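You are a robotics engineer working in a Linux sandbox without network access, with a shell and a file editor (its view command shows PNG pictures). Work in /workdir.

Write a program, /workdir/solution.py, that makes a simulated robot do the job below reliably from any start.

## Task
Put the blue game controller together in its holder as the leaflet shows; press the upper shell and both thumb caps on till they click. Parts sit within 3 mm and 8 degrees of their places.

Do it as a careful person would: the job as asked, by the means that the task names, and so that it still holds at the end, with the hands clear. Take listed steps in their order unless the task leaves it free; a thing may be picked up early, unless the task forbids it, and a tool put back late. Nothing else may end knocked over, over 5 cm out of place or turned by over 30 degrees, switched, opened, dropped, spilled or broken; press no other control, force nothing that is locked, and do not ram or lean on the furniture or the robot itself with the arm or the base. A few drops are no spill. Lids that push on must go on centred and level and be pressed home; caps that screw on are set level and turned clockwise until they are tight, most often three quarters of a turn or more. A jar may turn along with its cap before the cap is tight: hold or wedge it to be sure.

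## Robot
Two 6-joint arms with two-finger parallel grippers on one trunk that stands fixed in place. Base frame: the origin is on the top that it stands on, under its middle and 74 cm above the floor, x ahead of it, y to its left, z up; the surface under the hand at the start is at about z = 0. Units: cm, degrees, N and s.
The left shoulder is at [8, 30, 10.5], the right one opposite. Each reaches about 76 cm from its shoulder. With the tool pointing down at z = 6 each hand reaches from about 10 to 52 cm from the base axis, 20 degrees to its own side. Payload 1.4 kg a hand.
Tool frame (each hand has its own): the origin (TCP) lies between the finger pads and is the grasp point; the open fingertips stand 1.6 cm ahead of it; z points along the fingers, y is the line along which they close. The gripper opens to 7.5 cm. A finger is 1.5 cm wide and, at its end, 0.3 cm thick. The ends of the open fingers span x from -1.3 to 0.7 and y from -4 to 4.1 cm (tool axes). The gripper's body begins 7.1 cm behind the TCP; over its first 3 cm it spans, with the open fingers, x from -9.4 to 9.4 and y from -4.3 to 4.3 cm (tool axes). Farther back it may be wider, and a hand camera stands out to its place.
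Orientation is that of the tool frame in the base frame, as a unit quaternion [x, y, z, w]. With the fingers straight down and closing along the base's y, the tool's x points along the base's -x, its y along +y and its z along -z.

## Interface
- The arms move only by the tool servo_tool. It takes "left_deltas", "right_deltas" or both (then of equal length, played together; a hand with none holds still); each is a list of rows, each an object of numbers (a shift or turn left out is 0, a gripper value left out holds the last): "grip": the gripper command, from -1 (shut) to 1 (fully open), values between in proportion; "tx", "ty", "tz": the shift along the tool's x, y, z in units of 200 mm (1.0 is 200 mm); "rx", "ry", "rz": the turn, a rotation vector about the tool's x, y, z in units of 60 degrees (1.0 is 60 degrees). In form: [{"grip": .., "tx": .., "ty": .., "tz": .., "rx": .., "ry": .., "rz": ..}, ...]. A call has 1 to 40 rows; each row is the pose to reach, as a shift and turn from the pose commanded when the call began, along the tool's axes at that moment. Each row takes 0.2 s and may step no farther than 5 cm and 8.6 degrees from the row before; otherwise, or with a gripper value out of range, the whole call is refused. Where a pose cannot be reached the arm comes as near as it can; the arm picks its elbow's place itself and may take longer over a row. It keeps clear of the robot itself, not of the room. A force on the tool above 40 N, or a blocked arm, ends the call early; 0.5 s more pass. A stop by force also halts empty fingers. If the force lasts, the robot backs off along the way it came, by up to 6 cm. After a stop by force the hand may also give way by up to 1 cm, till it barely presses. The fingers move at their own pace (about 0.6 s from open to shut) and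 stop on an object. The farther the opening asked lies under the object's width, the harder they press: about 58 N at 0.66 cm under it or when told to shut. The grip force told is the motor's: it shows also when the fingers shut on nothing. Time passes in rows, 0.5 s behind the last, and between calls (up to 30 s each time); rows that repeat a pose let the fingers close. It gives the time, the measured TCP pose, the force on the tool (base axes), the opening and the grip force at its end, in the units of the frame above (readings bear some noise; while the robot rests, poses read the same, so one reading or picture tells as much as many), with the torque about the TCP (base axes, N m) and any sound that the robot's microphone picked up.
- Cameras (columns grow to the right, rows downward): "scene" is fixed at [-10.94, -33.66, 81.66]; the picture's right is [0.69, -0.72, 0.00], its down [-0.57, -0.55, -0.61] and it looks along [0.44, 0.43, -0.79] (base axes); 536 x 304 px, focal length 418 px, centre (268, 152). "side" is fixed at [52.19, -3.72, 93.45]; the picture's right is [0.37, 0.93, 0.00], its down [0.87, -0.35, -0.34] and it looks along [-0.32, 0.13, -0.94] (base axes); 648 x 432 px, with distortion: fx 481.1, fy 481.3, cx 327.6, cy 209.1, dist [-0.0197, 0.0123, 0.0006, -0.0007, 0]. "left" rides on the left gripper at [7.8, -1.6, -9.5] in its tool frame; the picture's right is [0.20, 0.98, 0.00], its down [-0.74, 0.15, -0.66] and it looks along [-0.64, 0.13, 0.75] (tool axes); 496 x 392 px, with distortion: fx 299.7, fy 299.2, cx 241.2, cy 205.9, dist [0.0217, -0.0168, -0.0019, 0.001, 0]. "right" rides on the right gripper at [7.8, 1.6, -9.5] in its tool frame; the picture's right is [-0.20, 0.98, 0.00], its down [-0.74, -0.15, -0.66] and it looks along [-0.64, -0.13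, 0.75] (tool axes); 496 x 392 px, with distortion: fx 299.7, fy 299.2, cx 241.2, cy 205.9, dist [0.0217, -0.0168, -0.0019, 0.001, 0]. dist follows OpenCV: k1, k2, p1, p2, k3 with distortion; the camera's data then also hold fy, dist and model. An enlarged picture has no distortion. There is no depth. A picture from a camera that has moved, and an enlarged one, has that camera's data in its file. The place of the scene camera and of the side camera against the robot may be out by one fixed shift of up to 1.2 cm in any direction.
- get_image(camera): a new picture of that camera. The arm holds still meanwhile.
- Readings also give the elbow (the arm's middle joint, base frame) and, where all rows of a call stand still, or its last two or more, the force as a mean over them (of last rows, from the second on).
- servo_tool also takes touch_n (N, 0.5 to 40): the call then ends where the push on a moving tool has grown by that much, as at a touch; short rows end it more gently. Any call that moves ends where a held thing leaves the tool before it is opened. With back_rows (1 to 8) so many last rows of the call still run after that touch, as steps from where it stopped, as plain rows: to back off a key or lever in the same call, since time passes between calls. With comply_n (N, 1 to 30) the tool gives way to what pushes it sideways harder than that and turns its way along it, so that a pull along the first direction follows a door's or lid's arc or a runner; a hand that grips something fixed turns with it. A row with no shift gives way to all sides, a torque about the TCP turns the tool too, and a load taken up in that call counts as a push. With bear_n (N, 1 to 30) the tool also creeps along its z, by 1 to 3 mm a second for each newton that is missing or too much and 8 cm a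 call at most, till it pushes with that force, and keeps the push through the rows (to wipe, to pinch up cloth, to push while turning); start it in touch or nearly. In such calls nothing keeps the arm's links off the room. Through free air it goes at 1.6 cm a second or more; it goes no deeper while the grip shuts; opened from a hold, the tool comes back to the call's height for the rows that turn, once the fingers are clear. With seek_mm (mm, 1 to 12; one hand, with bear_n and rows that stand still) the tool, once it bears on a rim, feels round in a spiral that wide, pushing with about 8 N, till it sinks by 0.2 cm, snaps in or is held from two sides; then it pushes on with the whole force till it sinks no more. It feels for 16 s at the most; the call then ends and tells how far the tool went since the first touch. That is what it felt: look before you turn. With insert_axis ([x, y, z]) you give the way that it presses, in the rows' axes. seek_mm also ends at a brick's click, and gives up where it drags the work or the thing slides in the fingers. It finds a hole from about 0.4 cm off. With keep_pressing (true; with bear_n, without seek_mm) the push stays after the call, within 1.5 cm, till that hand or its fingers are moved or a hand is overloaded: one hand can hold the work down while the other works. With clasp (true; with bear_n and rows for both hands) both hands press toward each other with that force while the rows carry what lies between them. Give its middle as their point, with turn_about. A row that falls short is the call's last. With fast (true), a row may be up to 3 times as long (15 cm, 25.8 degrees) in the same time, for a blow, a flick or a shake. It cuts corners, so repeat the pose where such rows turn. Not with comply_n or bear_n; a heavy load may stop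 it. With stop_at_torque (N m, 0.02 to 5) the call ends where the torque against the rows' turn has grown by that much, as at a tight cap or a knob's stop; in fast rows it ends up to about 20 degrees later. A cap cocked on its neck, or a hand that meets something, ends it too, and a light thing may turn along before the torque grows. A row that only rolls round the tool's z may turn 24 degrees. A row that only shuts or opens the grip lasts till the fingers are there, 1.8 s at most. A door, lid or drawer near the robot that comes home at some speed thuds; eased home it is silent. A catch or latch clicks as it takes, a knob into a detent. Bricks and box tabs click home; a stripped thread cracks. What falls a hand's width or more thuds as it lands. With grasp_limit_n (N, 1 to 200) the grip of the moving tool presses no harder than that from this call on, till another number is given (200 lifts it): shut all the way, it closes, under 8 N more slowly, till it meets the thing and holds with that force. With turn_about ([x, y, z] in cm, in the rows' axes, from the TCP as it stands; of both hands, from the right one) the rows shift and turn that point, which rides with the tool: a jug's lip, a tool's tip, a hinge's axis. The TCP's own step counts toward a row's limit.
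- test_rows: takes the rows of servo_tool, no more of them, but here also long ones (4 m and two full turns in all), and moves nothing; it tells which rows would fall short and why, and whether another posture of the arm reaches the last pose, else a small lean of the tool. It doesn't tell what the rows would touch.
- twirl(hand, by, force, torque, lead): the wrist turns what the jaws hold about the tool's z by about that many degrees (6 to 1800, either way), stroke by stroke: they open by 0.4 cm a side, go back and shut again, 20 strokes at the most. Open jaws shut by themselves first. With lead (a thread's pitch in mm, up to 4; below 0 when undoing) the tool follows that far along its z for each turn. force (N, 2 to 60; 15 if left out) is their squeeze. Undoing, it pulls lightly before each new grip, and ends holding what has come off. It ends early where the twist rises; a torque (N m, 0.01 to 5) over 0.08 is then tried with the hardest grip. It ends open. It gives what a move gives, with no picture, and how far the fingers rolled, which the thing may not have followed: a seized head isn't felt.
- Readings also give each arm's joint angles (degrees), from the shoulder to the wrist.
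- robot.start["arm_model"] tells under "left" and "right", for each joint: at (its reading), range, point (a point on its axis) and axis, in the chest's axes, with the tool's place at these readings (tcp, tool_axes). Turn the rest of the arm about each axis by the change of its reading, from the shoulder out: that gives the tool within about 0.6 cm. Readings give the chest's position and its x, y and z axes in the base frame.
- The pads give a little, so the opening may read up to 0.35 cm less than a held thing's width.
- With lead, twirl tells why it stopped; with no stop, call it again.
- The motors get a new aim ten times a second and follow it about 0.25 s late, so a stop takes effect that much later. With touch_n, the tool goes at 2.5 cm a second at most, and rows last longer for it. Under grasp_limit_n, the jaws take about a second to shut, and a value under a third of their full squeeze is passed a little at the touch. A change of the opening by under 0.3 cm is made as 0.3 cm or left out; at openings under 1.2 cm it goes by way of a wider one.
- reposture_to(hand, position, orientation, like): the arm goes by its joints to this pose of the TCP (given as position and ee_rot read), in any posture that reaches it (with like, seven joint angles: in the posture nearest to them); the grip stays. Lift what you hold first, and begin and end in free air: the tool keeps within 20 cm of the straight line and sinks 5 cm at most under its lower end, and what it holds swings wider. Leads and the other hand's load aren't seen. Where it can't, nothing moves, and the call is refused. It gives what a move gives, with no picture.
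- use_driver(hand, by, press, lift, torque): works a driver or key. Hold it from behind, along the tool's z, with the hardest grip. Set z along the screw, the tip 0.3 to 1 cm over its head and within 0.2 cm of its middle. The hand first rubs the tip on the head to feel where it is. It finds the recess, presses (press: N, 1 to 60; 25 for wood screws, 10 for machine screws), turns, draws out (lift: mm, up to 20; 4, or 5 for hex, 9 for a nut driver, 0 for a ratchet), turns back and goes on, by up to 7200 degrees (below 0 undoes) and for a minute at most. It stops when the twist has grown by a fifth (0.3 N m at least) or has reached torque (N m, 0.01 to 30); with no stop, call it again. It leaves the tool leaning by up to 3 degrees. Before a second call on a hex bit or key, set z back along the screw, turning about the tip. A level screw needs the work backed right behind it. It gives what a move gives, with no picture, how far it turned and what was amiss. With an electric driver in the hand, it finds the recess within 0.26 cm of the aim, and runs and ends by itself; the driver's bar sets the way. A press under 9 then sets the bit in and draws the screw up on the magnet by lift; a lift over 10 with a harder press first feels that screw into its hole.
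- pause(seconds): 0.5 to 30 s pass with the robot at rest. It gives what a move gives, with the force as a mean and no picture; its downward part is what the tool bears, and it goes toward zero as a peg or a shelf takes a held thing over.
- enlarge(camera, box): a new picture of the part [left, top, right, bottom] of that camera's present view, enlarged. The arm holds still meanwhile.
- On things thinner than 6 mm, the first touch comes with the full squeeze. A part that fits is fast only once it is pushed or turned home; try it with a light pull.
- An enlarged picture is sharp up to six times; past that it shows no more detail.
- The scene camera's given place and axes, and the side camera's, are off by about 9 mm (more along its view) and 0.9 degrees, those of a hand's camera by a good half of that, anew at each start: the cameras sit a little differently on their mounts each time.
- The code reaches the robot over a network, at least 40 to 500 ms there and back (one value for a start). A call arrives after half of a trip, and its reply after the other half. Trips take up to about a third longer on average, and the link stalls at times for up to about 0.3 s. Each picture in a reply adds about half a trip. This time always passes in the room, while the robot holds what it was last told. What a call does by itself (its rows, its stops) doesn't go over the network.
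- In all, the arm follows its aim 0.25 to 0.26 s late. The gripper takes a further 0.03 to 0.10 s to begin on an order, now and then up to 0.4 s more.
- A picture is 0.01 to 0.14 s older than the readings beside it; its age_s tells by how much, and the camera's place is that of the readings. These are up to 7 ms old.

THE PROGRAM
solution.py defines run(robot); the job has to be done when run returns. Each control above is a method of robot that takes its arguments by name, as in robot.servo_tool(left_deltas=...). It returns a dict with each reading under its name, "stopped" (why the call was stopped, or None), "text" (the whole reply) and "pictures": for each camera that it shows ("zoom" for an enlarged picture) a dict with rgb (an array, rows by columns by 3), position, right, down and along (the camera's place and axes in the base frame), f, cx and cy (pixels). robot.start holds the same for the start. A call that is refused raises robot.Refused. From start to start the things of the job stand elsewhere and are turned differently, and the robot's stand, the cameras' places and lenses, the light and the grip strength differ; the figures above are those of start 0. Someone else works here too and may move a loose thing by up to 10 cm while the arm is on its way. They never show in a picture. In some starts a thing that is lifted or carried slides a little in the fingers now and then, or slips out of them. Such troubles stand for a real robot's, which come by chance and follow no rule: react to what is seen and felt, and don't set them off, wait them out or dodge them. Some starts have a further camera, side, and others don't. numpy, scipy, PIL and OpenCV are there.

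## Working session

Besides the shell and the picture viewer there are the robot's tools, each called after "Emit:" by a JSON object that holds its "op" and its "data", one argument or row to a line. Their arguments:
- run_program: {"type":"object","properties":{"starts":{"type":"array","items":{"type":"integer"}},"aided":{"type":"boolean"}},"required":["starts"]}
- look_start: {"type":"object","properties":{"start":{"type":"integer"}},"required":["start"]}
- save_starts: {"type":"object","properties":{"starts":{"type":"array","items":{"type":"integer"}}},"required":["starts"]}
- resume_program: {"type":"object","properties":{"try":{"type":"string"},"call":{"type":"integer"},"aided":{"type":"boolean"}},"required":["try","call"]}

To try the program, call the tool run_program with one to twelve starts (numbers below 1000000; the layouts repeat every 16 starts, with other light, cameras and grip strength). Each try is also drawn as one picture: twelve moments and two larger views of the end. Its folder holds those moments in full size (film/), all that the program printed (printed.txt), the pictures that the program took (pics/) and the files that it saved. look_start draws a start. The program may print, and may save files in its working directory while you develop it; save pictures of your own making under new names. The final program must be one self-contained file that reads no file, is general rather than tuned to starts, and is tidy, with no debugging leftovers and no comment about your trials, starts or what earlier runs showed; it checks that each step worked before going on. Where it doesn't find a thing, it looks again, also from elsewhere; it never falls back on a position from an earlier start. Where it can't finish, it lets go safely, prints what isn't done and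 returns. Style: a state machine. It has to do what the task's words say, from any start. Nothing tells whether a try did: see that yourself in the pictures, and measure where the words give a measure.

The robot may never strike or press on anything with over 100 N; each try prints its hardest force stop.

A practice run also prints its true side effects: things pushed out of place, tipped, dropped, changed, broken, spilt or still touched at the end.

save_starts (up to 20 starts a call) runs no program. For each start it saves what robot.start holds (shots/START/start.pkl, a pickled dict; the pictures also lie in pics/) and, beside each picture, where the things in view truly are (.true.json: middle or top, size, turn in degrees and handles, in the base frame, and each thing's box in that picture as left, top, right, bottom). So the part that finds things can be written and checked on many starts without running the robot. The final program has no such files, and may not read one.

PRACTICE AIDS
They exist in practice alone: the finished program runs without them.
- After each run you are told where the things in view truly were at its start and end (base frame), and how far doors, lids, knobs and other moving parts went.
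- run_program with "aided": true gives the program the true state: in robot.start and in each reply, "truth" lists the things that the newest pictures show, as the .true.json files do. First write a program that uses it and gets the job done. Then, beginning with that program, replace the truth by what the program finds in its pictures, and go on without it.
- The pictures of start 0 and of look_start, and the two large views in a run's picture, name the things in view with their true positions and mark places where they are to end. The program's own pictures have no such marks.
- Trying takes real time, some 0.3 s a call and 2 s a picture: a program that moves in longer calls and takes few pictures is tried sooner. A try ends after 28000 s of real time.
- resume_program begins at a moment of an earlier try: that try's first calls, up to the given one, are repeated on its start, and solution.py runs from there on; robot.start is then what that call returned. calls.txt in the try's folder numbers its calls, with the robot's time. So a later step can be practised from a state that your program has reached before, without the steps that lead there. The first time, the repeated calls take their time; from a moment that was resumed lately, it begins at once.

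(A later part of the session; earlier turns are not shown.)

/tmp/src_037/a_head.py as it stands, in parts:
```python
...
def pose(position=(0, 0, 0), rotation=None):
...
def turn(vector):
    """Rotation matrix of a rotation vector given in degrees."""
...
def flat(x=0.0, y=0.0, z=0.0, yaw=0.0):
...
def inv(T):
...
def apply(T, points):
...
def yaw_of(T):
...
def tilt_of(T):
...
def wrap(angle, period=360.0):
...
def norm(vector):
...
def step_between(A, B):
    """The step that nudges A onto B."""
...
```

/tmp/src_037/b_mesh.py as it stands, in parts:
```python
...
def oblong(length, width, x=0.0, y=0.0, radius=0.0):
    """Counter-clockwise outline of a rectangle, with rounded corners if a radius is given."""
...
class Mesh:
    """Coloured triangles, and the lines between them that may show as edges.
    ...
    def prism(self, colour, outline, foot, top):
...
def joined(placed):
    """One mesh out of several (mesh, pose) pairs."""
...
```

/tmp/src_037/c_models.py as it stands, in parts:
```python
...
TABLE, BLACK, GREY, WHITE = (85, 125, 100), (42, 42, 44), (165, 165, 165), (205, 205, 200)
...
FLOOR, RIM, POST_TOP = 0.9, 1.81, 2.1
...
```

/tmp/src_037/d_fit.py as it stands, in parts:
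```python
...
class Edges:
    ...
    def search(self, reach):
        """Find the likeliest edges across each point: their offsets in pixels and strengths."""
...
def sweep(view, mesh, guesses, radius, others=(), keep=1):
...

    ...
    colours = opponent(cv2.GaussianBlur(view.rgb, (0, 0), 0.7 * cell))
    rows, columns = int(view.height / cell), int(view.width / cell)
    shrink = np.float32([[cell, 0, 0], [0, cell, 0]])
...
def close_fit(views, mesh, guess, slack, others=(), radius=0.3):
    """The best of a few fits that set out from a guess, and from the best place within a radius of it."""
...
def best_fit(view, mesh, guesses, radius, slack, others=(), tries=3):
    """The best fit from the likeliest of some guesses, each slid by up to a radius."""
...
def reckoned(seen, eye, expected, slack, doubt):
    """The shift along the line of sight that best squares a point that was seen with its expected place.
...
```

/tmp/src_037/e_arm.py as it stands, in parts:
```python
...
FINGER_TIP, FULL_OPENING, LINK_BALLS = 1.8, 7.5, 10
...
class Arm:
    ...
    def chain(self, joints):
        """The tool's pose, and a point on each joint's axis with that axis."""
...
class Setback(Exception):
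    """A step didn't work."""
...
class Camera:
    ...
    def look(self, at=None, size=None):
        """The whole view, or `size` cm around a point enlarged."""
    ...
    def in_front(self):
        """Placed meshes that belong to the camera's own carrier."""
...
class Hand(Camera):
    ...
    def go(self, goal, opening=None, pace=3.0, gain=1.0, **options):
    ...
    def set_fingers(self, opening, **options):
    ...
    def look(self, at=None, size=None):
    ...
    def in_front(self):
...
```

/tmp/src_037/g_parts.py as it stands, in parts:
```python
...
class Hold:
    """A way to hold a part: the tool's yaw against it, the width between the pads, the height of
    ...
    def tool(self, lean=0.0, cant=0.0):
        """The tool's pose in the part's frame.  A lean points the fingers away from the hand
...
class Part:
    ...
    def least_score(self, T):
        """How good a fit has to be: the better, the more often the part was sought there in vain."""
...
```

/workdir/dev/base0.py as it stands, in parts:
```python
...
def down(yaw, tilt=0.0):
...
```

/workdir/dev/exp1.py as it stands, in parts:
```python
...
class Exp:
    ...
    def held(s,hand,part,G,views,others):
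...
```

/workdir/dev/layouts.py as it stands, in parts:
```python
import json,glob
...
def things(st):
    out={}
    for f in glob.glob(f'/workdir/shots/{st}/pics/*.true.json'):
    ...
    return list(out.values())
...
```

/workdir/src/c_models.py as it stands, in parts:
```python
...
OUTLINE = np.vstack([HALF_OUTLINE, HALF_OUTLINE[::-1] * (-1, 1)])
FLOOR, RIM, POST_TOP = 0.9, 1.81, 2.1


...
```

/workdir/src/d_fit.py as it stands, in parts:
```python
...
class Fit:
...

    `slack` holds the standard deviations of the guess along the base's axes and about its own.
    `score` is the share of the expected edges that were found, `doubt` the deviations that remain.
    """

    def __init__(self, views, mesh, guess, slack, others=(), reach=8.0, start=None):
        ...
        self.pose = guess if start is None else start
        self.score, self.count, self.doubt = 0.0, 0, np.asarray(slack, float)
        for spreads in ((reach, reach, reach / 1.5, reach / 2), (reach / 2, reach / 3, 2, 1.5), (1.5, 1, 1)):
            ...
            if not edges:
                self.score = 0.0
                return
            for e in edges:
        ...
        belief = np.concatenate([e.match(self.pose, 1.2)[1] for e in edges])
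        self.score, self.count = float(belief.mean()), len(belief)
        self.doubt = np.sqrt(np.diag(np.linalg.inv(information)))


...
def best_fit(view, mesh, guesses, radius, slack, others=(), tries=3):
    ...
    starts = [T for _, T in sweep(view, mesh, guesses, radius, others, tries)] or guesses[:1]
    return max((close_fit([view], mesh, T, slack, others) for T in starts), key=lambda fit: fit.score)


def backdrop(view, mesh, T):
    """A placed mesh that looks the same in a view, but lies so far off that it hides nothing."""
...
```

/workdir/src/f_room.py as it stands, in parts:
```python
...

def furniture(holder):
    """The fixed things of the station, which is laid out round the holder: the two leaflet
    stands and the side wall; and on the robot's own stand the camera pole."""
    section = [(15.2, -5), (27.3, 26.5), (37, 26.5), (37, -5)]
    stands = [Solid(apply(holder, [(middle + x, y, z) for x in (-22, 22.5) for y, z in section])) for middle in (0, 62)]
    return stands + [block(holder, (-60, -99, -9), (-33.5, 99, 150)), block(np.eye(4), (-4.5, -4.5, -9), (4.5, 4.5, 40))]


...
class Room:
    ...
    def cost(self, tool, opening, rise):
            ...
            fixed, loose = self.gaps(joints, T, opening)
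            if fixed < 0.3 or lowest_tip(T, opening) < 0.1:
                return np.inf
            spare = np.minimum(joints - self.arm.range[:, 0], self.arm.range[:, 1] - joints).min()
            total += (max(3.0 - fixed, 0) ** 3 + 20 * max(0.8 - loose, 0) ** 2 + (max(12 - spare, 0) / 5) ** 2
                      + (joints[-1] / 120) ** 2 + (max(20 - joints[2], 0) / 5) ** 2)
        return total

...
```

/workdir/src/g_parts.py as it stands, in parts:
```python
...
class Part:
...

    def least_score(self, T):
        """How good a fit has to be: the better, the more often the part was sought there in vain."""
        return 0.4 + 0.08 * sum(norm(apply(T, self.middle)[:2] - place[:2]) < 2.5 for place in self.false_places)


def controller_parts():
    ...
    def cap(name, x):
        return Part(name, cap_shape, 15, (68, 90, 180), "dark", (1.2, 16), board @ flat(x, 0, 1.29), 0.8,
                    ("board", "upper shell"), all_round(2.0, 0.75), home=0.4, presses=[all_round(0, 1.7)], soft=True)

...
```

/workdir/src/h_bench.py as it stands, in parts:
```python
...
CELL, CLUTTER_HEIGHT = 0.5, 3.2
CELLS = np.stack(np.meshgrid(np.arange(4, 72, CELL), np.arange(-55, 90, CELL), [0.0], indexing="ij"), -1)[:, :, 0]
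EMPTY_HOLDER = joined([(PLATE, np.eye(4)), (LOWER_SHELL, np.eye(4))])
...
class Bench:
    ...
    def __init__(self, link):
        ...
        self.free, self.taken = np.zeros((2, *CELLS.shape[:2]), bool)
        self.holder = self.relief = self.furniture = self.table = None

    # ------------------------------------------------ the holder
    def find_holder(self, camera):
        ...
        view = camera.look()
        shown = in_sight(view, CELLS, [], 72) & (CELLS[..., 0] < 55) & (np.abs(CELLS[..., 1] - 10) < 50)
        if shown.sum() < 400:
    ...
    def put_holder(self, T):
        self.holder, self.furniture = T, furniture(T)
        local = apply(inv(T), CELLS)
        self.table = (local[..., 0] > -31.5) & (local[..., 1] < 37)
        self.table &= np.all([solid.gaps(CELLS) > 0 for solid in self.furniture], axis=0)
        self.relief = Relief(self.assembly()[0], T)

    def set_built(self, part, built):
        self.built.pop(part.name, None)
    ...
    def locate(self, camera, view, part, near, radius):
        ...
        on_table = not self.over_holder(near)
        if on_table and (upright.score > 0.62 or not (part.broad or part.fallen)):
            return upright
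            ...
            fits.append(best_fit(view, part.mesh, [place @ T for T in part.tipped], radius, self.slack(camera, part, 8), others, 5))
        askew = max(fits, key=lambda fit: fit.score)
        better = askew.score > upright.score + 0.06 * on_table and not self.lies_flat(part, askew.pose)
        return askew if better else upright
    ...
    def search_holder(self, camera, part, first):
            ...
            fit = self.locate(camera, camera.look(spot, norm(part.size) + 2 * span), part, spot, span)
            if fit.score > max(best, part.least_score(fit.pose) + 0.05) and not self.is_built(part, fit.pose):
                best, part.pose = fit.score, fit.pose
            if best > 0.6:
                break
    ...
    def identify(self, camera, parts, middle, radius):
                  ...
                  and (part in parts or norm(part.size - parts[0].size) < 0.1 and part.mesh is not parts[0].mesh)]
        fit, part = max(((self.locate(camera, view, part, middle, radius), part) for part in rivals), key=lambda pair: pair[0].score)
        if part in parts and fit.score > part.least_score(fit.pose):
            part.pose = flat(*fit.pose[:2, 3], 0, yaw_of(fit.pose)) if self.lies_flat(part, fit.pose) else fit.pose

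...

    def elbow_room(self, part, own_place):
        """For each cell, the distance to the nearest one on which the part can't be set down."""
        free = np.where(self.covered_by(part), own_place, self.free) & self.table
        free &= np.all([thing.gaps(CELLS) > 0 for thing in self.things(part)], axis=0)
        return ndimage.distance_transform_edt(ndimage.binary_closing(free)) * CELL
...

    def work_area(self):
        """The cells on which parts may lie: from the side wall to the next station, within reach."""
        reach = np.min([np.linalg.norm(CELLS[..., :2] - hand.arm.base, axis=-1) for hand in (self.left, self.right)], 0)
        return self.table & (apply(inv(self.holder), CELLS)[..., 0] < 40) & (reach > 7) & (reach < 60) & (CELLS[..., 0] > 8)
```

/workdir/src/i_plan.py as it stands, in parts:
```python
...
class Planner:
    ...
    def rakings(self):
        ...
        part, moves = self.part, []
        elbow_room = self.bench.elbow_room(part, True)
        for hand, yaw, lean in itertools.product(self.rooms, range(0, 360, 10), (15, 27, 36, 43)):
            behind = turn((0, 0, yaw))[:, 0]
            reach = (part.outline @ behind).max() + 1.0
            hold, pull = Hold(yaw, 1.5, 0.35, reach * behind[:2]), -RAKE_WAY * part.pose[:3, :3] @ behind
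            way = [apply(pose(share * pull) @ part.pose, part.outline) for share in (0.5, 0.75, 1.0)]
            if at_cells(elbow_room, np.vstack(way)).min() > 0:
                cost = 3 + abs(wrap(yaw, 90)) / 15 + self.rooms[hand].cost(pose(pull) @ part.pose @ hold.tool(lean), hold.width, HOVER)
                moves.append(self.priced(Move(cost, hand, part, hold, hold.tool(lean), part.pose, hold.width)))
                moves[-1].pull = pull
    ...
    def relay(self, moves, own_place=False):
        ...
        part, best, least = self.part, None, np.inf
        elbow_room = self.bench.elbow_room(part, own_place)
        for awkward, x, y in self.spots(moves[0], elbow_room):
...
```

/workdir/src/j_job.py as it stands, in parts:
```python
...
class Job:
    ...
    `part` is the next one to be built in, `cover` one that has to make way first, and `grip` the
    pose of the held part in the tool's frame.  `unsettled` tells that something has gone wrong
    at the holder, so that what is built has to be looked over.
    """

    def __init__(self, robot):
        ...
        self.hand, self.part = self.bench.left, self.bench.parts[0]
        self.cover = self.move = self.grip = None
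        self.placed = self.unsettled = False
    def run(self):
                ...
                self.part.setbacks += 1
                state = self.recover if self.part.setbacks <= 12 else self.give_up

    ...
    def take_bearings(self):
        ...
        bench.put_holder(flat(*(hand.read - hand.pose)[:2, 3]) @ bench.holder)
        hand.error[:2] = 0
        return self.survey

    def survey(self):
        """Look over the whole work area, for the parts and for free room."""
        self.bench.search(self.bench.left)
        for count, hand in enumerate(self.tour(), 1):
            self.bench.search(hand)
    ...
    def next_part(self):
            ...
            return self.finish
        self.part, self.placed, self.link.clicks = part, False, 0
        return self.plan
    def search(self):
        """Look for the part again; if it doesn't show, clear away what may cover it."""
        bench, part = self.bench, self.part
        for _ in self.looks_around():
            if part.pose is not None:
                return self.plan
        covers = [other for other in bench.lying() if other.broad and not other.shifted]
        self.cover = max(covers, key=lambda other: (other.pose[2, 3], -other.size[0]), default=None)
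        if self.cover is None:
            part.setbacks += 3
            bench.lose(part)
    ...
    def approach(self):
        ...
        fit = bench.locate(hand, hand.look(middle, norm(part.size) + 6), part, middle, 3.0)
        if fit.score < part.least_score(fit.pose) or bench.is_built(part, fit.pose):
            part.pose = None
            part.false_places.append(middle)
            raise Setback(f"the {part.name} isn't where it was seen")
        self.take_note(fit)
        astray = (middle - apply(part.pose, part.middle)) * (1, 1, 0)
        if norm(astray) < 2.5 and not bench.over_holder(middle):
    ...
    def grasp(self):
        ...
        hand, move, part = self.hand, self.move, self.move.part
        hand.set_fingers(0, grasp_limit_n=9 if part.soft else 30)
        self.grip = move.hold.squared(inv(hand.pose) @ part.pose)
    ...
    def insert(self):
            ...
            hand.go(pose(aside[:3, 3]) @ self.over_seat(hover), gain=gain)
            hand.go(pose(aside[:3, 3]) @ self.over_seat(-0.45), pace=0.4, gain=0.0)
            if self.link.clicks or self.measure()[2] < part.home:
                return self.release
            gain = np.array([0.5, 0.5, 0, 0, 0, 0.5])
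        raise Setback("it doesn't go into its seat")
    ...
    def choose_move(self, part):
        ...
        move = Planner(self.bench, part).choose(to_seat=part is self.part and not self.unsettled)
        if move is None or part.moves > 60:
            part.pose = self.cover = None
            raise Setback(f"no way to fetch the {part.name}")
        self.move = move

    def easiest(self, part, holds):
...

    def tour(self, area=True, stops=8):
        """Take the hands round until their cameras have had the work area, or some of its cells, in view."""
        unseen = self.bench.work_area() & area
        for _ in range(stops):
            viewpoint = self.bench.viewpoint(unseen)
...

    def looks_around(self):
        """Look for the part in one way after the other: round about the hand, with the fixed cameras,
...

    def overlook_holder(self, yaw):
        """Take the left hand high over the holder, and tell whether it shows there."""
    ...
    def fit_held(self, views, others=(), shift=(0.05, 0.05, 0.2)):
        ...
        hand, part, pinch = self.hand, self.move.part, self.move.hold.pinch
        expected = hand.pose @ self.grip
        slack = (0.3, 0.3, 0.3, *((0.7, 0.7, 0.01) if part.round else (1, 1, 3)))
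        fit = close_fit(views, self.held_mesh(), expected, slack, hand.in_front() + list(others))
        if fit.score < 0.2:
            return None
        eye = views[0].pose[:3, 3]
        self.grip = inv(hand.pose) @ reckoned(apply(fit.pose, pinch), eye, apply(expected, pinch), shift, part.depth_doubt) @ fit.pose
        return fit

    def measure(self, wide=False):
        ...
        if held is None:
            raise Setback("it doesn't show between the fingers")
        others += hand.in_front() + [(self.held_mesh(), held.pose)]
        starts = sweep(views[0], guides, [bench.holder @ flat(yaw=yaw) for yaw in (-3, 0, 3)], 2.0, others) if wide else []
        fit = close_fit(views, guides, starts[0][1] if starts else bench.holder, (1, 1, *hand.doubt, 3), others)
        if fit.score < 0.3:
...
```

View /tmp/m.png

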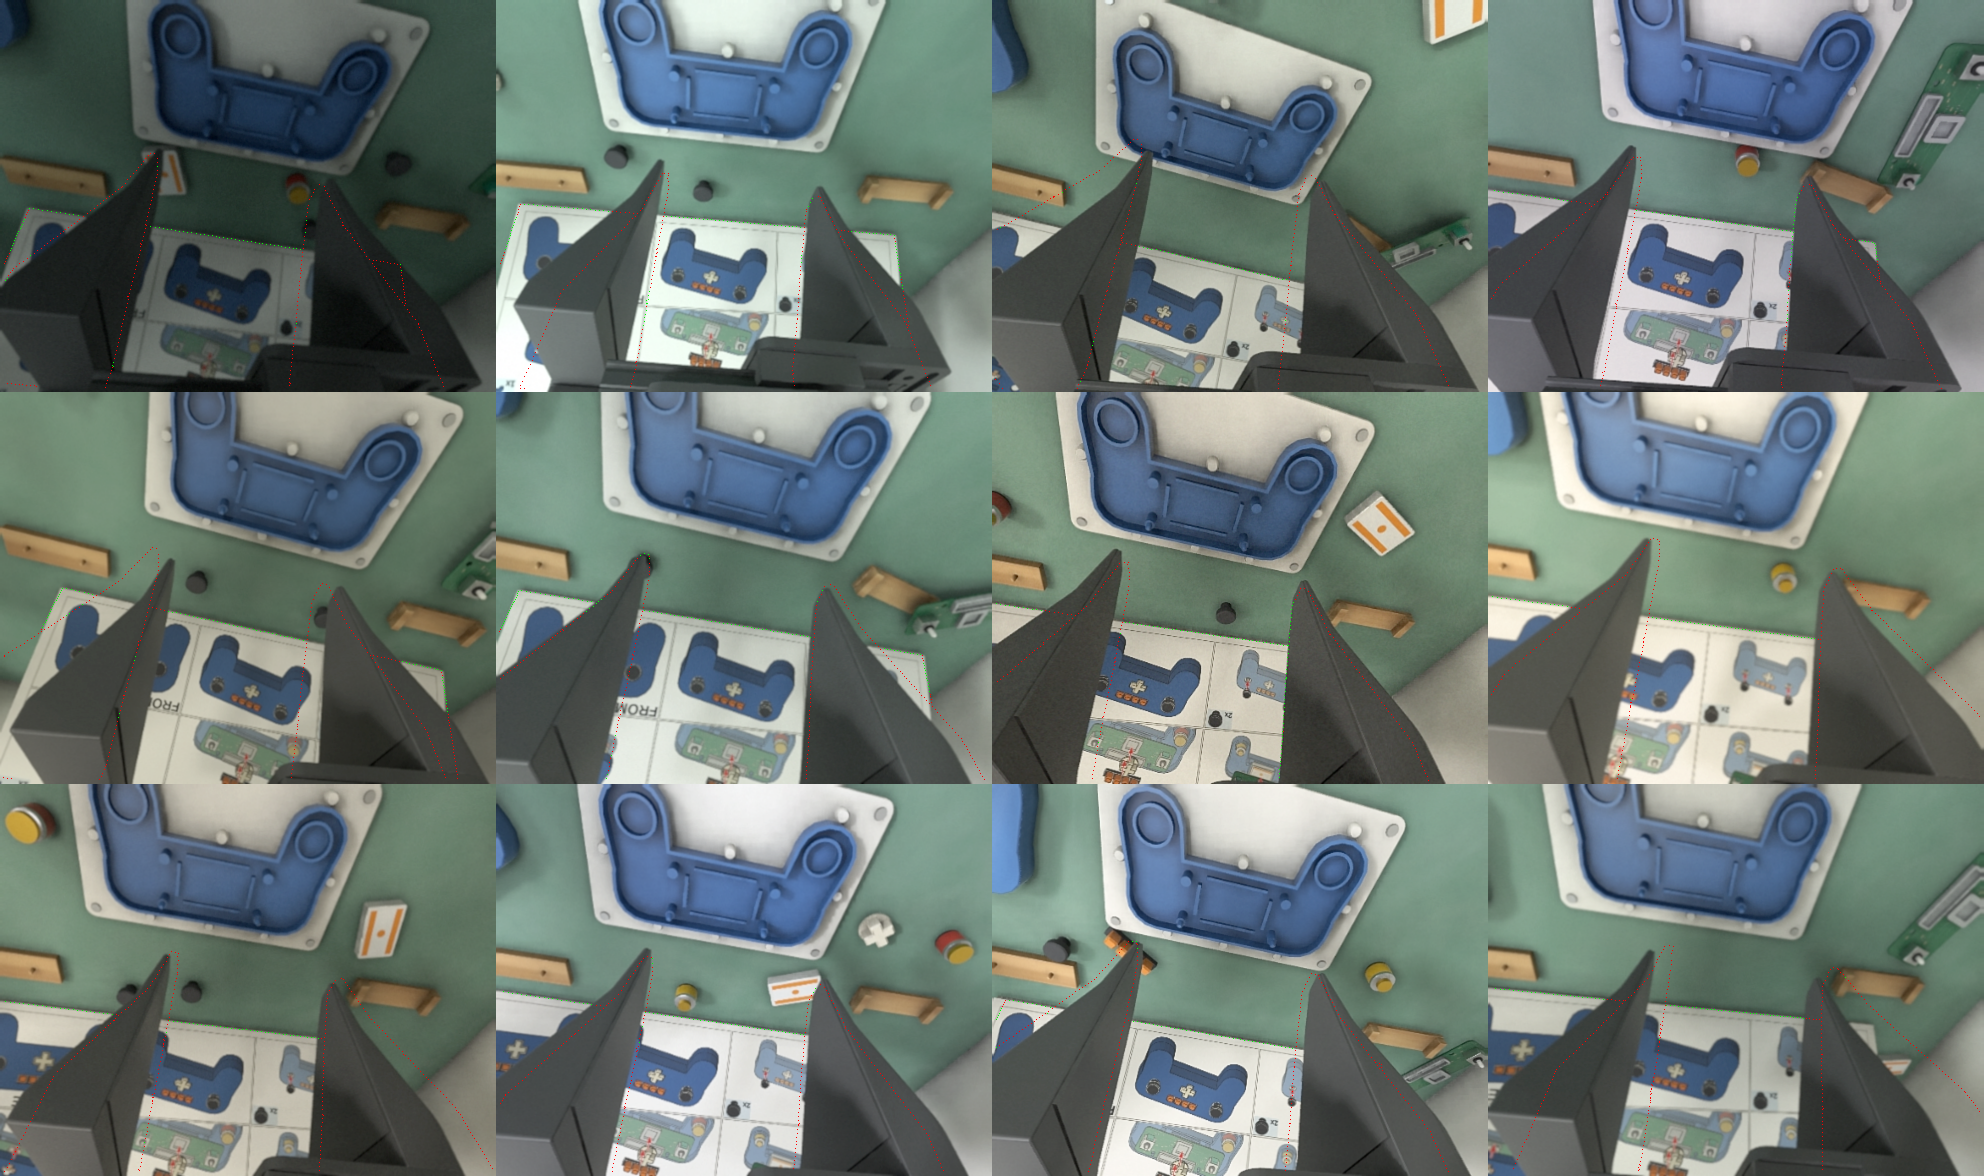

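```bash
cd /workdir && cat > dev/piv.py <<'E'
exec(open('/workdir/dev/load.py').read())
from multiprocessing import Pool
def ev(f):
    vs,mesh,guess,slack,others,T=loadfit(f); tool=others[0][1]
    fit=close_fit(vs,mesh,guess,slack,others)
    pivot=apply(tool,(0.1,0,1.4))
    guesses=[pose(pivot,turn(tool[:3,1]*a))@pose(-pivot)@guess for a in range(-30,31,6)]
    t0=time.time(); s=best_fit(vs[0],mesh,guesses,1.0,slack,others)
    s=close_fit(vs,mesh,s.pose,slack,others)
    st=step_between(fit.pose,s.pose)
    return f,fit.score,s.score,float(st[3:]@tool[:3,1]),st[:3],time.time()-t0
F=[f for r in sys.argv[1:] for f in sorted(glob.glob(f'/workdir/runs/{r}_*/f/*fit_held*.pkl')) if float(f[-8:-4])<0.52]
print(len(F))
with Pool(2) as P: R=P.map(ev,F)
print('time',np.mean([r[5] for r in R]))
for r in sorted(R,key=lambda r:r[1]-r[2])[:25]: print(r[0][14:-9],'%.2f -> %.2f pivot %.1f'%r[1:4],r[4])
E
time python3 dev/piv.py 036 037 038
```

```text
210multiprocessing.pool.RemoteTraceback: 
"""
Traceback (most recent call last):
  File "/workdir/dev/piv.py", line 8, in ev
    t0=time.time(); s=best_fit(vs[0],mesh,guesses,1.0,slack,others)
                      ~~~~~~~~^^^^^^^^^^^^^^^^^^^^^^^^^^^^^^^^^^^^^
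  File "/workdir/src/d_fit.py", line 245, in best_fit
    starts = [T for _, T in sweep(view, mesh, guesses, radius, others, tries)] or guesses[:1]
                            ~~~~~^^^^^^^^^^^^^^^^^^^^^^^^^^^^^^^^^^^^^^^^^^^^
  File "/workdir/src/d_fit.py", line 226, in sweep
    gradient = np.moveaxis(windows[0][y, x] * normals[:, 0] + windows[1][y, x] * normals[:, 1], 1, -1)
                           ~~~~~~~~~~^^^^^^
IndexError: index 30 is out of bounds for axis 0 with size 30
"""

The above exception was the direct cause of the following exception:

Traceback (most recent call last):
  File "/workdir/dev/piv.py", line 14, in <module>
    with Pool(2) as P: R=P.map(ev,F)
                         ~~~~~^^^^^^
IndexError: index 30 is out of bounds for axis 0 with size 30

real	2m44.181s
user	5m2.522s
sys	0m5.151s
```

```bash
cd /workdir && sed -i 's|rows, columns = int(view.height / cell), int(view.width / cell)|rows, columns = int(view.height / cell) + 1, int(view.width / cell) + 1|' src/d_fit.py && time python3 dev/piv.py 036 037 038; python3 - <<'E'
import re,glob,numpy as np,collections
np.set_printoptions(precision=2,suppress=True,linewidth=200)
S=collections.defaultdict(list)
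for f in glob.glob('runs/03[678]_*/log.txt'):
    for l in open(f):
        m=re.search(r'miss \[(.*?)\] F .* grip \[(.*?)\]',l)
        if m: last=np.array(m.group(1).split(),float); g=np.array(m.group(2).split(),float)
        m=re.search(r'== release (.*) \(',l)
        if m: S[m.group(1).split()[-1]+m.group(1)[:1]*('key' in m.group(1))].append(np.r_[np.hypot(*last[:2]),last[2],np.linalg.norm(last[3:]),np.linalg.norm(g[3:])])
for k,v in S.items():
    v=np.sort(np.array(v),0); print(k,len(v),'lateral',v[-4:,0],'z',v[:2,1],v[-3:,1],'ang',v[-3:,2],'gripang',v[-3:,3])
E
```

```text
210
time 1.302816390991211
038_start41/f/063_fit_held_red_motor 0.38 -> 0.79 pivot -8.6 [ 0.33  0.05 -0.04]
038_start38/f/043_fit_held_red_motor 0.24 -> 0.61 pivot -0.1 [ 0.06  0.26 -0.51]
038_start40/f/212_fit_held_assembly 0.31 -> 0.51 pivot -11.6 [ 0.4  -0.2   0.02]
036_start10/f/205_fit_held_assembly 0.36 -> 0.54 pivot -9.6 [ 0.34 -0.18 -0.04]
037_start16/f/302_fit_held_assembly 0.31 -> 0.48 pivot -17.4 [ 0.24 -0.17  0.05]
036_start10/f/209_fit_held_assembly 0.38 -> 0.54 pivot -6.5 [ 0.28 -0.13 -0.11]
038_start38/f/213_fit_held_assembly 0.43 -> 0.59 pivot -7.8 [ 0.31 -0.13 -0.07]
036_start10/f/207_fit_held_assembly 0.37 -> 0.53 pivot -7.4 [ 0.33 -0.15 -0.14]
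038_start38/f/215_fit_held_assembly 0.43 -> 0.59 pivot -7.0 [ 0.31 -0.13 -0.12]
038_start41/f/194_fit_held_assembly 0.36 -> 0.52 pivot -11.3 [0.17 0.01 0.38]
038_start38/f/221_fit_held_assembly 0.43 -> 0.57 pivot -5.4 [ 0.27 -0.09 -0.14]
038_start38/f/217_fit_held_assembly 0.44 -> 0.57 pivot -6.6 [ 0.29 -0.1  -0.09]
036_start10/f/211_fit_held_assembly 0.41 -> 0.53 pivot -5.5 [ 0.29 -0.09 -0.17]
036_start10/f/213_fit_held_assembly 0.43 -> 0.54 pivot -4.5 [ 0.26 -0.06 -0.16]
038_start41/f/335_fit_held_assembly 0.19 -> 0.30 pivot 7.2 [ 0.05 -0.6  -0.18]
036_start8/f/178_fit_held_cross_key 0.40 -> 0.51 pivot -3.7 [ 0.39  0.06 -0.37]
038_start38/f/211_fit_held_assembly 0.48 -> 0.58 pivot -7.9 [ 0.32 -0.13 -0.06]
038_start41/f/326_fit_held_assembly 0.16 -> 0.25 pivot 25.4 [ 0.45 -1.37  0.02]
036_start5/f/152_fit_held_key_row 0.26 -> 0.34 pivot -3.8 [ 0.82  0.59 -0.33]
038_start38/f/223_fit_held_assembly 0.50 -> 0.58 pivot -3.0 [ 0.17 -0.07 -0.13]
038_start32/f/225_fit_held_assembly 0.44 -> 0.51 pivot -1.9 [ 0.11 -0.07 -0.11]
037_start16/f/300_fit_held_assembly 0.29 -> 0.37 pivot -18.2 [ 0.43 -0.29 -0.23]
036_start8/f/182_fit_held_cross_key 0.42 -> 0.49 pivot -3.7 [ 0.41  0.06 -0.38]
036_start2/f/210_fit_held_cross_key 0.44 -> 0.51 pivot -2.7 [ 0.31  0.03 -0.29]
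036_start10/f/215_fit_held_assembly 0.48 -> 0.55 pivot -2.8 [ 0.19 -0.06 -0.17]
motor 56 lateral [0.1  0.1  0.14 0.18] z [-0.06 -0.03] [0.05 0.05 0.07] ang [1.54 2.03 2.96] gripang [3.66 4.2  5.99]
battery 26 lateral [0.11 0.11 0.11 0.14] z [0.03 0.04] [0.09 0.1  0.1 ] ang [0.66 0.7  0.8 ] gripang [0.91 0.97 1.52]
board 26 lateral [0.07 0.07 0.07 0.08] z [0. 0.] [0.04 0.04 0.05] ang [0.99 1.12 1.44] gripang [0.88 1.06 1.37]
rowk 25 lateral [0.12 0.13 0.13 0.16] z [-0.05 -0.04] [0.08 0.08 0.08] ang [2.45 2.81 5.15] gripang [1.79 1.83 2.33]
keyc 24 lateral [0.08 0.09 0.1  0.1 ] z [-0.04 -0.03] [0.02 0.02 0.04] ang [0.48 0.69 0.74] gripang [0.64 0.79 1.44]
shell 24 lateral [0.08 0.1  0.1  0.12] z [0.06 0.06] [0.18 0.18 0.19] ang [0.72 0.74 1.68] gripang [1.18 1.64 1.67]
cap 44 lateral [0.17 0.26 0.31 0.35] z [-0.14 -0.11] [0.24 0.33 0.35] ang [0.96 1.3  1.88] gripang [4.14 8.63 8.97]
real	2m41.045s
user	5m8.903s
sys	0m5.255s
```

```bash
cd /workdir && cat > dev/sub.py <<'E'
def sub(f,a,b):
    f='/workdir/src/'+f; s=open(f).read(); assert s.count(a)==1,(f,a,s.count(a)); open(f,'w').write(s.replace(a,b))
A,M,C,F,E,R,G,B,P,J='a_head.py b_mesh.py c_models.py d_fit.py e_arm.py f_room.py g_parts.py h_bench.py i_plan.py j_job.py'.split()
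E
python3 - <<'EOF'
exec(open('/workdir/dev/sub.py').read())
# ---- likeness
sub(F,'''    `score` is the share of the expected edges that were found, `doubt` the deviations that remain.
''','''    `score` is the share of the expected edges that were found, `likeness` the same with more weight
    on the bold ones, and `doubt` holds the deviations that remain.
''')
sub(F,'self.score, self.count, self.doubt = 0.0, 0, np.asarray(slack, float)','self.score, self.likeness, self.count, self.doubt = 0.0, 0.0, 0, np.asarray(slack, float)')
sub(F,'''                self.score = 0.0
                return''','''                return''')
sub(F,'''        self.score, self.count = float(belief.mean()), len(belief)
''','''        self.score, self.count = float(belief.mean()), len(belief)
        self.likeness = (self.score + np.average(belief, weights=np.concatenate([e.size for e in edges]) ** 2)) / 2
''')
sub(F,'''for T in starts), key=lambda fit: fit.score)


def backdrop''','''for T in starts), key=lambda fit: fit.likeness)


def backdrop''')
sub(G,'''    def least_score(self, T):
        """How good a fit has to be: the better, the more often the part was sought there in vain."""
        return 0.4 + 0.08 * sum(norm(apply(T, self.middle)[:2] - place[:2]) < 2.5 for place in self.false_places)
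''','''    def shown_by(self, fit, extra=0.0):
        """Whether a fit is good enough.  It has to be better if the part is tipped or was sought there in vain."""
        misses = sum(norm(apply(fit.pose, self.middle)[:2] - place[:2]) < 2.5 for place in self.false_places)
        return fit.likeness > min(0.44 + 0.1 * (tilt_of(fit.pose) > 30) + 0.06 * misses, 0.62) + extra
''')
sub(B,'if on_table and (upright.score > 0.62 or','if on_table and (upright.likeness > 0.65 or')
sub(B,'''        askew = max(fits, key=lambda fit: fit.score)
        better = askew.score > upright.score + 0.06 * on_table''','''        askew = max(fits, key=lambda fit: fit.likeness)
        better = askew.likeness > upright.likeness + 0.06 * on_table''')
sub(B,'''            if fit.score > max(best, part.least_score(fit.pose) + 0.05) and not self.is_built(part, fit.pose):
                best, part.pose = fit.score, fit.pose
''','''            if fit.likeness > best and part.shown_by(fit) and not self.is_built(part, fit.pose):
                best, part.pose = fit.likeness, fit.pose
''')
sub(B,'''for part in rivals), key=lambda pair: pair[0].score)
        if part in parts and fit.score > part.least_score(fit.pose):''','''for part in rivals),
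                        key=lambda pair: pair[0].likeness)
        if part in parts and part.shown_by(fit):''')
sub(G,'def shown_by(self, fit, extra=0.0):','def shown_by(self, fit):')
sub(G,'0.62) + extra','0.62)')
sub(G,'''(68, 90, 180), "dark", (1.2, 16), board @ flat(x, 0, 1.29), 0.8,''','''(40, 68, 90, 180), "dark", (1.2, 16), board @ flat(x, 0.04, 1.29), 0.8,''')
# ---- grid, leaflet
sub(B,'np.arange(4, 72, CELL)','np.arange(-10, 72, CELL)')
sub(B,'''(CELLS[..., 0] < 55) & (np.abs(CELLS[..., 1] - 10) < 50)''','''(np.abs(CELLS[..., 0] - 30) < 25) & (np.abs(CELLS[..., 1] - 10) < 50)''')
sub(B,'''        self.holder = self.relief = self.furniture = self.table = None
''','''        self.holder = self.leaflet = self.relief = self.furniture = self.table = None
''')
sub(B,'''        self.holder, self.furniture = T, furniture(T)
        local = apply(inv(T), CELLS)
        self.table = (local[..., 0] > -31.5) & (local[..., 1] < 37)
''','''        self.holder, self.furniture = T, furniture(T, self.leaflet)
        local = apply(inv(T), CELLS)
        self.table = (local[..., 0] > -31.5) & (np.abs(local[..., 1] + 3) < 40)
''')
sub(B,'''    def set_built(self, part, built):''','''    def find_leaflet(self, hand):
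        """See how the leaflet stands behind the holder."""
        guesses = [self.holder @ flat(0, LEAFLET_SETBACK, 0, yaw) for yaw in range(-6, 7, 2)]
        fit = best_fit(hand.look(), leaflet_mesh(), guesses, 6.0, (2, 2, 0.2, 1, 1, 3), hand.in_front())
        if fit.score > 0.45 and fit.doubt[:2].max() < 0.6:
            self.leaflet = flat(*fit.pose[:2, 3], 0, yaw_of(fit.pose))
            self.put_holder(self.holder)

    def set_built(self, part, built):''')
sub(R,'''def furniture(holder):
    """The fixed things of the station, which is laid out round the holder: the two leaflet
    stands and the side wall; and on the robot's own stand the camera pole."""
    section = [(15.2, -5), (27.3, 26.5), (37, 26.5), (37, -5)]
    stands = [Solid(apply(holder, [(middle + x, y, z) for x in (-22, 22.5) for y, z in section])) for middle in (0, 62)]
    return stands + [block(holder, (-60, -99, -9), (-33.5, 99, 150)), block(np.eye(4), (-4.5, -4.5, -9), (4.5, 4.5, 40))]
''','''def furniture(holder, leaflet):
    """The fixed things of the station, which is laid out round the holder: its leaflet and the next
    station's, the side wall, and the robot's camera pole.  A leaflet that wasn't seen is given more room."""
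    def stand(T, margin):
        section = [(-2 - margin, -5), (10.8 - margin, 26.5), (20, 26.5), (20, -5)]
        return Solid(apply(T, [(x, y, z) for x in (-21 - margin, 21 + margin) for y, z in section]))

    own = stand(holder @ flat(0, LEAFLET_SETBACK), 1.0) if leaflet is None else stand(leaflet, 0.0)
    return [own, stand(holder @ flat(62, LEAFLET_SETBACK), 1.0),
            block(holder, (-60, -99, -9), (-33.5, 99, 150)), block(np.eye(4), (-4.5, -4.5, -9), (4.5, 4.5, 40))]
''')
sub(C,'''FLOOR, RIM, POST_TOP = 0.9, 1.81, 2.1
''','''FLOOR, RIM, POST_TOP, LEAFLET_SETBACK = 0.9, 1.81, 2.1, 17.15


def leaflet_mesh():
    """The leaflet's sheet, which leans back from the middle of its lower edge."""
    return joined([(Mesh().prism(WHITE, oblong(42, 28.6, 0, 14.3), -0.3, 0), pose((0, 0, 0.1), turn((68, 0, 0))))])
''')
sub(J,'''        hand.error[:2] = 0
''','''        hand.error[:2] = 0
        hand.set_fingers(0)
        bench.find_leaflet(hand)
''')
sub(R,'''            if fixed < 0.3 or lowest_tip(T, opening) < 0.1:''','''            if fixed < -0.3 or lowest_tip(T, opening) < 0.1:''')
sub(R,'''            total += (max(3.0 - fixed, 0) ** 3 + 20 * max(0.8 - loose, 0) ** 2 + (max(12 - spare, 0) / 5) ** 2
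                      + (joints[-1] / 120) ** 2 + (max(20 - joints[2], 0) / 5) ** 2)''','''            total += (max(3.0 - fixed, 0) ** 3 + 60 * (fixed < 0.3) + 20 * max(0.8 - loose, 0) ** 2
                      + (max(12 - spare, 0) / 5) ** 2 + (joints[-1] / 120) ** 2 + (max(20 - joints[2], 0) / 5) ** 2)''')
# ---- work area, rakes
sub(B,'''    def work_area(self):
        """The cells on which parts may lie: from the side wall to the next station, within reach."""
        reach = np.min([np.linalg.norm(CELLS[..., :2] - hand.arm.base, axis=-1) for hand in (self.left, self.right)], 0)
        return self.table & (apply(inv(self.holder), CELLS)[..., 0] < 40) & (reach > 7) & (reach < 60) & (CELLS[..., 0] > 8)
''','''    def work_area(self, extra=0.0):
        """The cells within reach on which parts may lie: in front of the robot, from the side wall to the next station."""
        reach = np.min([np.linalg.norm(CELLS[..., :2] - hand.arm.base, axis=-1) for hand in (self.left, self.right)], 0)
        station = (apply(inv(self.holder), CELLS)[..., 0] < 40 + extra) & (CELLS[..., 0] > 8 - extra)
        return self.table & station & (reach > 7) & (reach < 60)
''')
sub(B,'''    def elbow_room(self, part, own_place):
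        """For each cell, the distance to the nearest one on which the part can't be set down."""
        free = np.where(self.covered_by(part), own_place, self.free) & self.table
''','''    def elbow_room(self, part, free, own_place):
        """For each cell, the distance to the nearest one that isn't free for the part."""
        free = np.where(self.covered_by(part), own_place, free) & self.table
''')
sub(P,'''        elbow_room = self.bench.elbow_room(part, True)
        for hand, yaw, lean in itertools.product(self.rooms, range(0, 360, 10), (15, 27, 36, 43)):
            behind = turn((0, 0, yaw))[:, 0]
            reach = (part.outline @ behind).max() + 1.0
            hold, pull = Hold(yaw, 1.5, 0.35, reach * behind[:2]), -RAKE_WAY * part.pose[:3, :3] @ behind
''','''        elbow_room = self.bench.elbow_room(part, ~self.bench.taken, True)
        for hand, yaw, lean, offside in itertools.product(self.rooms, range(0, 360, 10), (15, 27, 36, 43), (0, 0.7, -0.7)):
            behind = turn((0, 0, yaw))[:, 0]
            middle = apply(flat(yaw=yaw), ((part.outline @ behind).max() + 1.0, offside, 0))
            hold, pull = Hold(yaw, 1.5, 0.35, middle[:2]), -RAKE_WAY * part.pose[:3, :3] @ behind
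''')
sub(P,'''                cost = 3 + abs(wrap(yaw, 90)) / 15 + self.rooms[hand].cost(pose(pull) @ part.pose @ hold.tool(lean), hold.width, HOVER)
''','''                cost = 3 + abs(wrap(yaw, 90)) / 15 + 3 * abs(offside)
                cost += self.rooms[hand].cost(pose(pull) @ part.pose @ hold.tool(lean), hold.width, HOVER)
''')
sub(P,'elbow_room = self.bench.elbow_room(part, own_place)','elbow_room = self.bench.elbow_room(part, self.bench.free, own_place)')
# ---- search
sub(J,'''    pose of the held part in the tool's frame.  `unsettled` tells that something has gone wrong
    at the holder, so that what is built has to be looked over.
''','''    pose of the held part in the tool's frame.  `unsettled` tells that something has gone wrong
    at the holder, so that what is built has to be looked over.  `looks` are the ones that are
    left to take in a search which is under way.
''')
sub(J,'self.cover = self.move = self.grip = None','self.cover = self.move = self.grip = self.looks = None')
sub(J,'self.part.setbacks <= 12','self.part.setbacks <= 20')
sub(J,'enumerate(self.tour(), 1)','enumerate(self.tour(self.bench.work_area(), 8), 1)')
sub(J,'self.part, self.placed, self.link.clicks = part, False, 0','self.part, self.placed, self.looks, self.link.clicks = part, False, None, 0')
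sub(J,'''        """Look for the part again; if it doesn't show, clear away what may cover it."""
        bench, part = self.bench, self.part
        for _ in self.looks_around():
            if part.pose is not None:
                return self.plan
''','''        """Look on for the part; if it doesn't show, clear away what may cover it."""
        bench, part = self.bench, self.part
        looks, self.looks = self.looks or self.looks_around(self.hand.pose[:3, 3]), None
        for _ in looks:
            if part.pose is not None:
                self.looks = looks
                return self.plan
''')
sub(J,'part.setbacks += 3','part.setbacks += 5')
sub(J,'''        if fit.score < part.least_score(fit.pose) or bench.is_built(part, fit.pose):
            part.pose = None
            part.false_places.append(middle)
            raise Setback(f"the {part.name} isn't where it was seen")
        self.take_note(fit)
''','''        if not part.shown_by(fit) or bench.is_built(part, fit.pose):
            part.pose = None
            part.false_places.append(middle)
            raise Setback(f"the {part.name} isn't where it was seen")
        self.looks = None
        self.take_note(fit)
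''')
sub(J,'''        if move is None or part.moves > 60:
            part.pose = self.cover = None
''','''        if move is None or part.moves > 60:
            middle = apply(part.pose, part.middle)
            self.looks = itertools.chain(self.looks_near(middle), self.looks or self.looks_around(middle))
            part.pose = self.cover = None
''')
sub(J,'''    def tour(self, area=True, stops=8):
        """Take the hands round until their cameras have had the work area, or some of its cells, in view."""
        unseen = self.bench.work_area() & area
        for _ in range(stops):''','''    def tour(self, unseen, stops):
        """Take the hands round until their cameras have had some cells in view."""
        for _ in range(stops):''')
s=open('/workdir/src/'+J).read(); a=s.index('    def looks_around(self):'); b=s.index('    def overlook_holder')
s=s[:a]+'''    def looks_around(self, point):
        """Look for the part in one way after the other, beginning about a point."""
        bench, part = self.bench, self.part
        on_holder = self.looks_at_holder(point)
        self.hand.set_fingers(FULL_OPENING)
        yield bench.search(self.hand)
        if bench.over_holder(point, 2.0):
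            yield from on_holder
        yield from self.looks_near(point)
        yield from map(bench.search, bench.cameras)
        yield from on_holder
        yield from map(bench.search, itertools.chain(self.tour(bench.work_area(12), 12), bench.cameras))
        self.unsettled |= part.fallen

    def looks_near(self, point):
        nearby = self.bench.table & (np.linalg.norm(CELLS[..., :2] - point[:2], axis=-1) < 13)
        return map(self.bench.search, self.tour(nearby, 3))

    def looks_at_holder(self, point):
        for yaw in (0, -50) if self.part.fallen and self.unsettled else ():
            self.overlook_holder(yaw)
            yield self.bench.search_holder(self.bench.left, self.part, point)

'''+s[b:]
open('/workdir/src/'+J,'w').write(s)
# ---- taps and slides
sub(J,'''            hand.go(pose(aside[:3, 3]) @ self.over_seat(-0.45), pace=0.4, gain=0.0)
            if self.link.clicks or self.measure()[2] < part.home:
                return self.release
''','''            hand.go(pose(aside[:3, 3]) @ self.over_seat(part.home - 0.62), pace=0.4, gain=0.0)
            if self.link.clicks:
                return self.release
            miss = self.measure()
            if miss[2] < part.home and norm(miss[:2]) < 0.24:
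                return self.release
''')
sub(J,'grasp_limit_n=9 if part.soft','grasp_limit_n=12 if part.soft')
sub(J,'''        expected = hand.pose @ self.grip
        slack = (0.3, 0.3, 0.3, *((0.7, 0.7, 0.01) if part.round else (1, 1, 3)))
        fit = close_fit(views, self.held_mesh(), expected, slack, hand.in_front() + list(others))
        if fit.score < 0.2:
            return None
        eye = views[0].pose[:3, 3]
        self.grip = inv(hand.pose) @ reckoned(apply(fit.pose, pinch), eye, apply(expected, pinch), shift, part.depth_doubt) @ fit.pose
        return fit
''','''        expected, mesh, others = hand.pose @ self.grip, self.held_mesh(), hand.in_front() + list(others)
        pivot, slack = apply(expected, pinch), (0.3, 0.3, 0.3, *((0.7, 0.7, 0.01) if part.round else (1, 1, 3)))
        fit = close_fit(views, mesh, expected, slack, others)
        if fit.score < 0.5:
            swung = [pose(pivot, turn(hand.pose[:3, 1] * angle)) @ pose(-pivot) @ expected for angle in range(-30, 31, 5)]
            slid = close_fit(views, mesh, best_fit(views[0], mesh, swung, 1.0, slack, others).pose, slack, others)
            if slid.score > max(fit.score + 0.08, 0.45):
                fit, shift = slid, np.maximum(shift, 0.12)
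        if fit.score < 0.2:
            return None
        self.grip = inv(hand.pose) @ reckoned(apply(fit.pose, pinch), views[0].pose[:3, 3], pivot, shift, part.depth_doubt) @ fit.pose
        return fit
''')
sub(J,'''            raise Setback("it doesn't show between the fingers")
''','''            raise Setback("it doesn't show between the fingers")
        if tilt_of(self.move.grasp @ self.grip) > 11 or held.score < 0.36:
            raise Setback("it has shifted in the fingers")
''')
EOF
python3 - <<'E'
import re,glob,numpy as np,collections
np.set_printoptions(precision=2,suppress=True,linewidth=200)
S=collections.defaultdict(list)
for f in glob.glob('/workdir/runs/03[678]_*/log.txt'):
    st=''
    for l in open(f):
        m=re.search(r'== (\w+) ',l)
        if m: st=m.group(1)
        m=re.search(r'#(\d+) fit_held (.*) score (\S+)',l)
        if m and st in('carry','insert'): S[m.group(2)].append((float(m.group(3)),f[14:25],m.group(1)))
for k,v in S.items(): print(k,len(v),sorted(v)[:7])
E
```

```text
red motor 155 [(0.38, '038_start41', '63'), (0.56, '038_start32', '52'), (0.56, '038_start32', '54'), (0.57, '038_start32', '56'), (0.58, '038_start32', '48'), (0.58, '038_start32', '50'), (0.58, '038_start32', '62')]
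yellow motor 156 [(0.56, '038_start39', '78'), (0.58, '038_start32', '72'), (0.58, '038_start32', '74'), (0.58, '038_start32', '76'), (0.58, '038_start32', '78'), (0.58, '038_start47', '84'), (0.59, '036_start2/', '62')]
battery 130 [(0.75, '038_start41', '99'), (0.76, '037_start29', '125'), (0.76, '038_start32', '100'), (0.77, '037_start16', '107'), (0.77, '037_start17', '76'), (0.77, '038_start32', '108'), (0.77, '038_start33', '79')]
board 121 [(0.58, '038_start32', '126'), (0.58, '038_start32', '128'), (0.58, '038_start32', '130'), (0.58, '038_start32', '132'), (0.6, '036_start2/', '110'), (0.6, '037_start16', '155'), (0.6, '038_start39', '130')]
key row 147 [(0.49, '036_start2/', '138'), (0.57, '037_start16', '171'), (0.58, '036_start10', '124'), (0.58, '037_start15', '164'), (0.58, '037_start16', '181'), (0.59, '036_start2/', '136'), (0.59, '036_start8/', '146')]
cross key 173 [(0.39, '036_start8/', '160'), (0.4, '036_start8/', '178'), (0.41, '036_start2/', '206'), (0.42, '036_start2/', '188'), (0.42, '036_start2/', '208'), (0.42, '036_start8/', '162'), (0.42, '036_start8/', '180')]
upper shell 119 [(0.5, '038_start40', '181'), (0.51, '037_start17', '196'), (0.51, '038_start37', '211'), (0.52, '036_start2/', '280'), (0.52, '037_start29', '199'), (0.52, '038_start32', '200'), (0.52, '038_start39', '200')]
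assembly 276 [(0.29, '037_start16', '300'), (0.31, '037_start16', '302'), (0.31, '038_start40', '212'), (0.35, '036_start10', '205'), (0.36, '038_start41', '194'), (0.37, '036_start10', '207'), (0.38, '036_start10', '209')]
```

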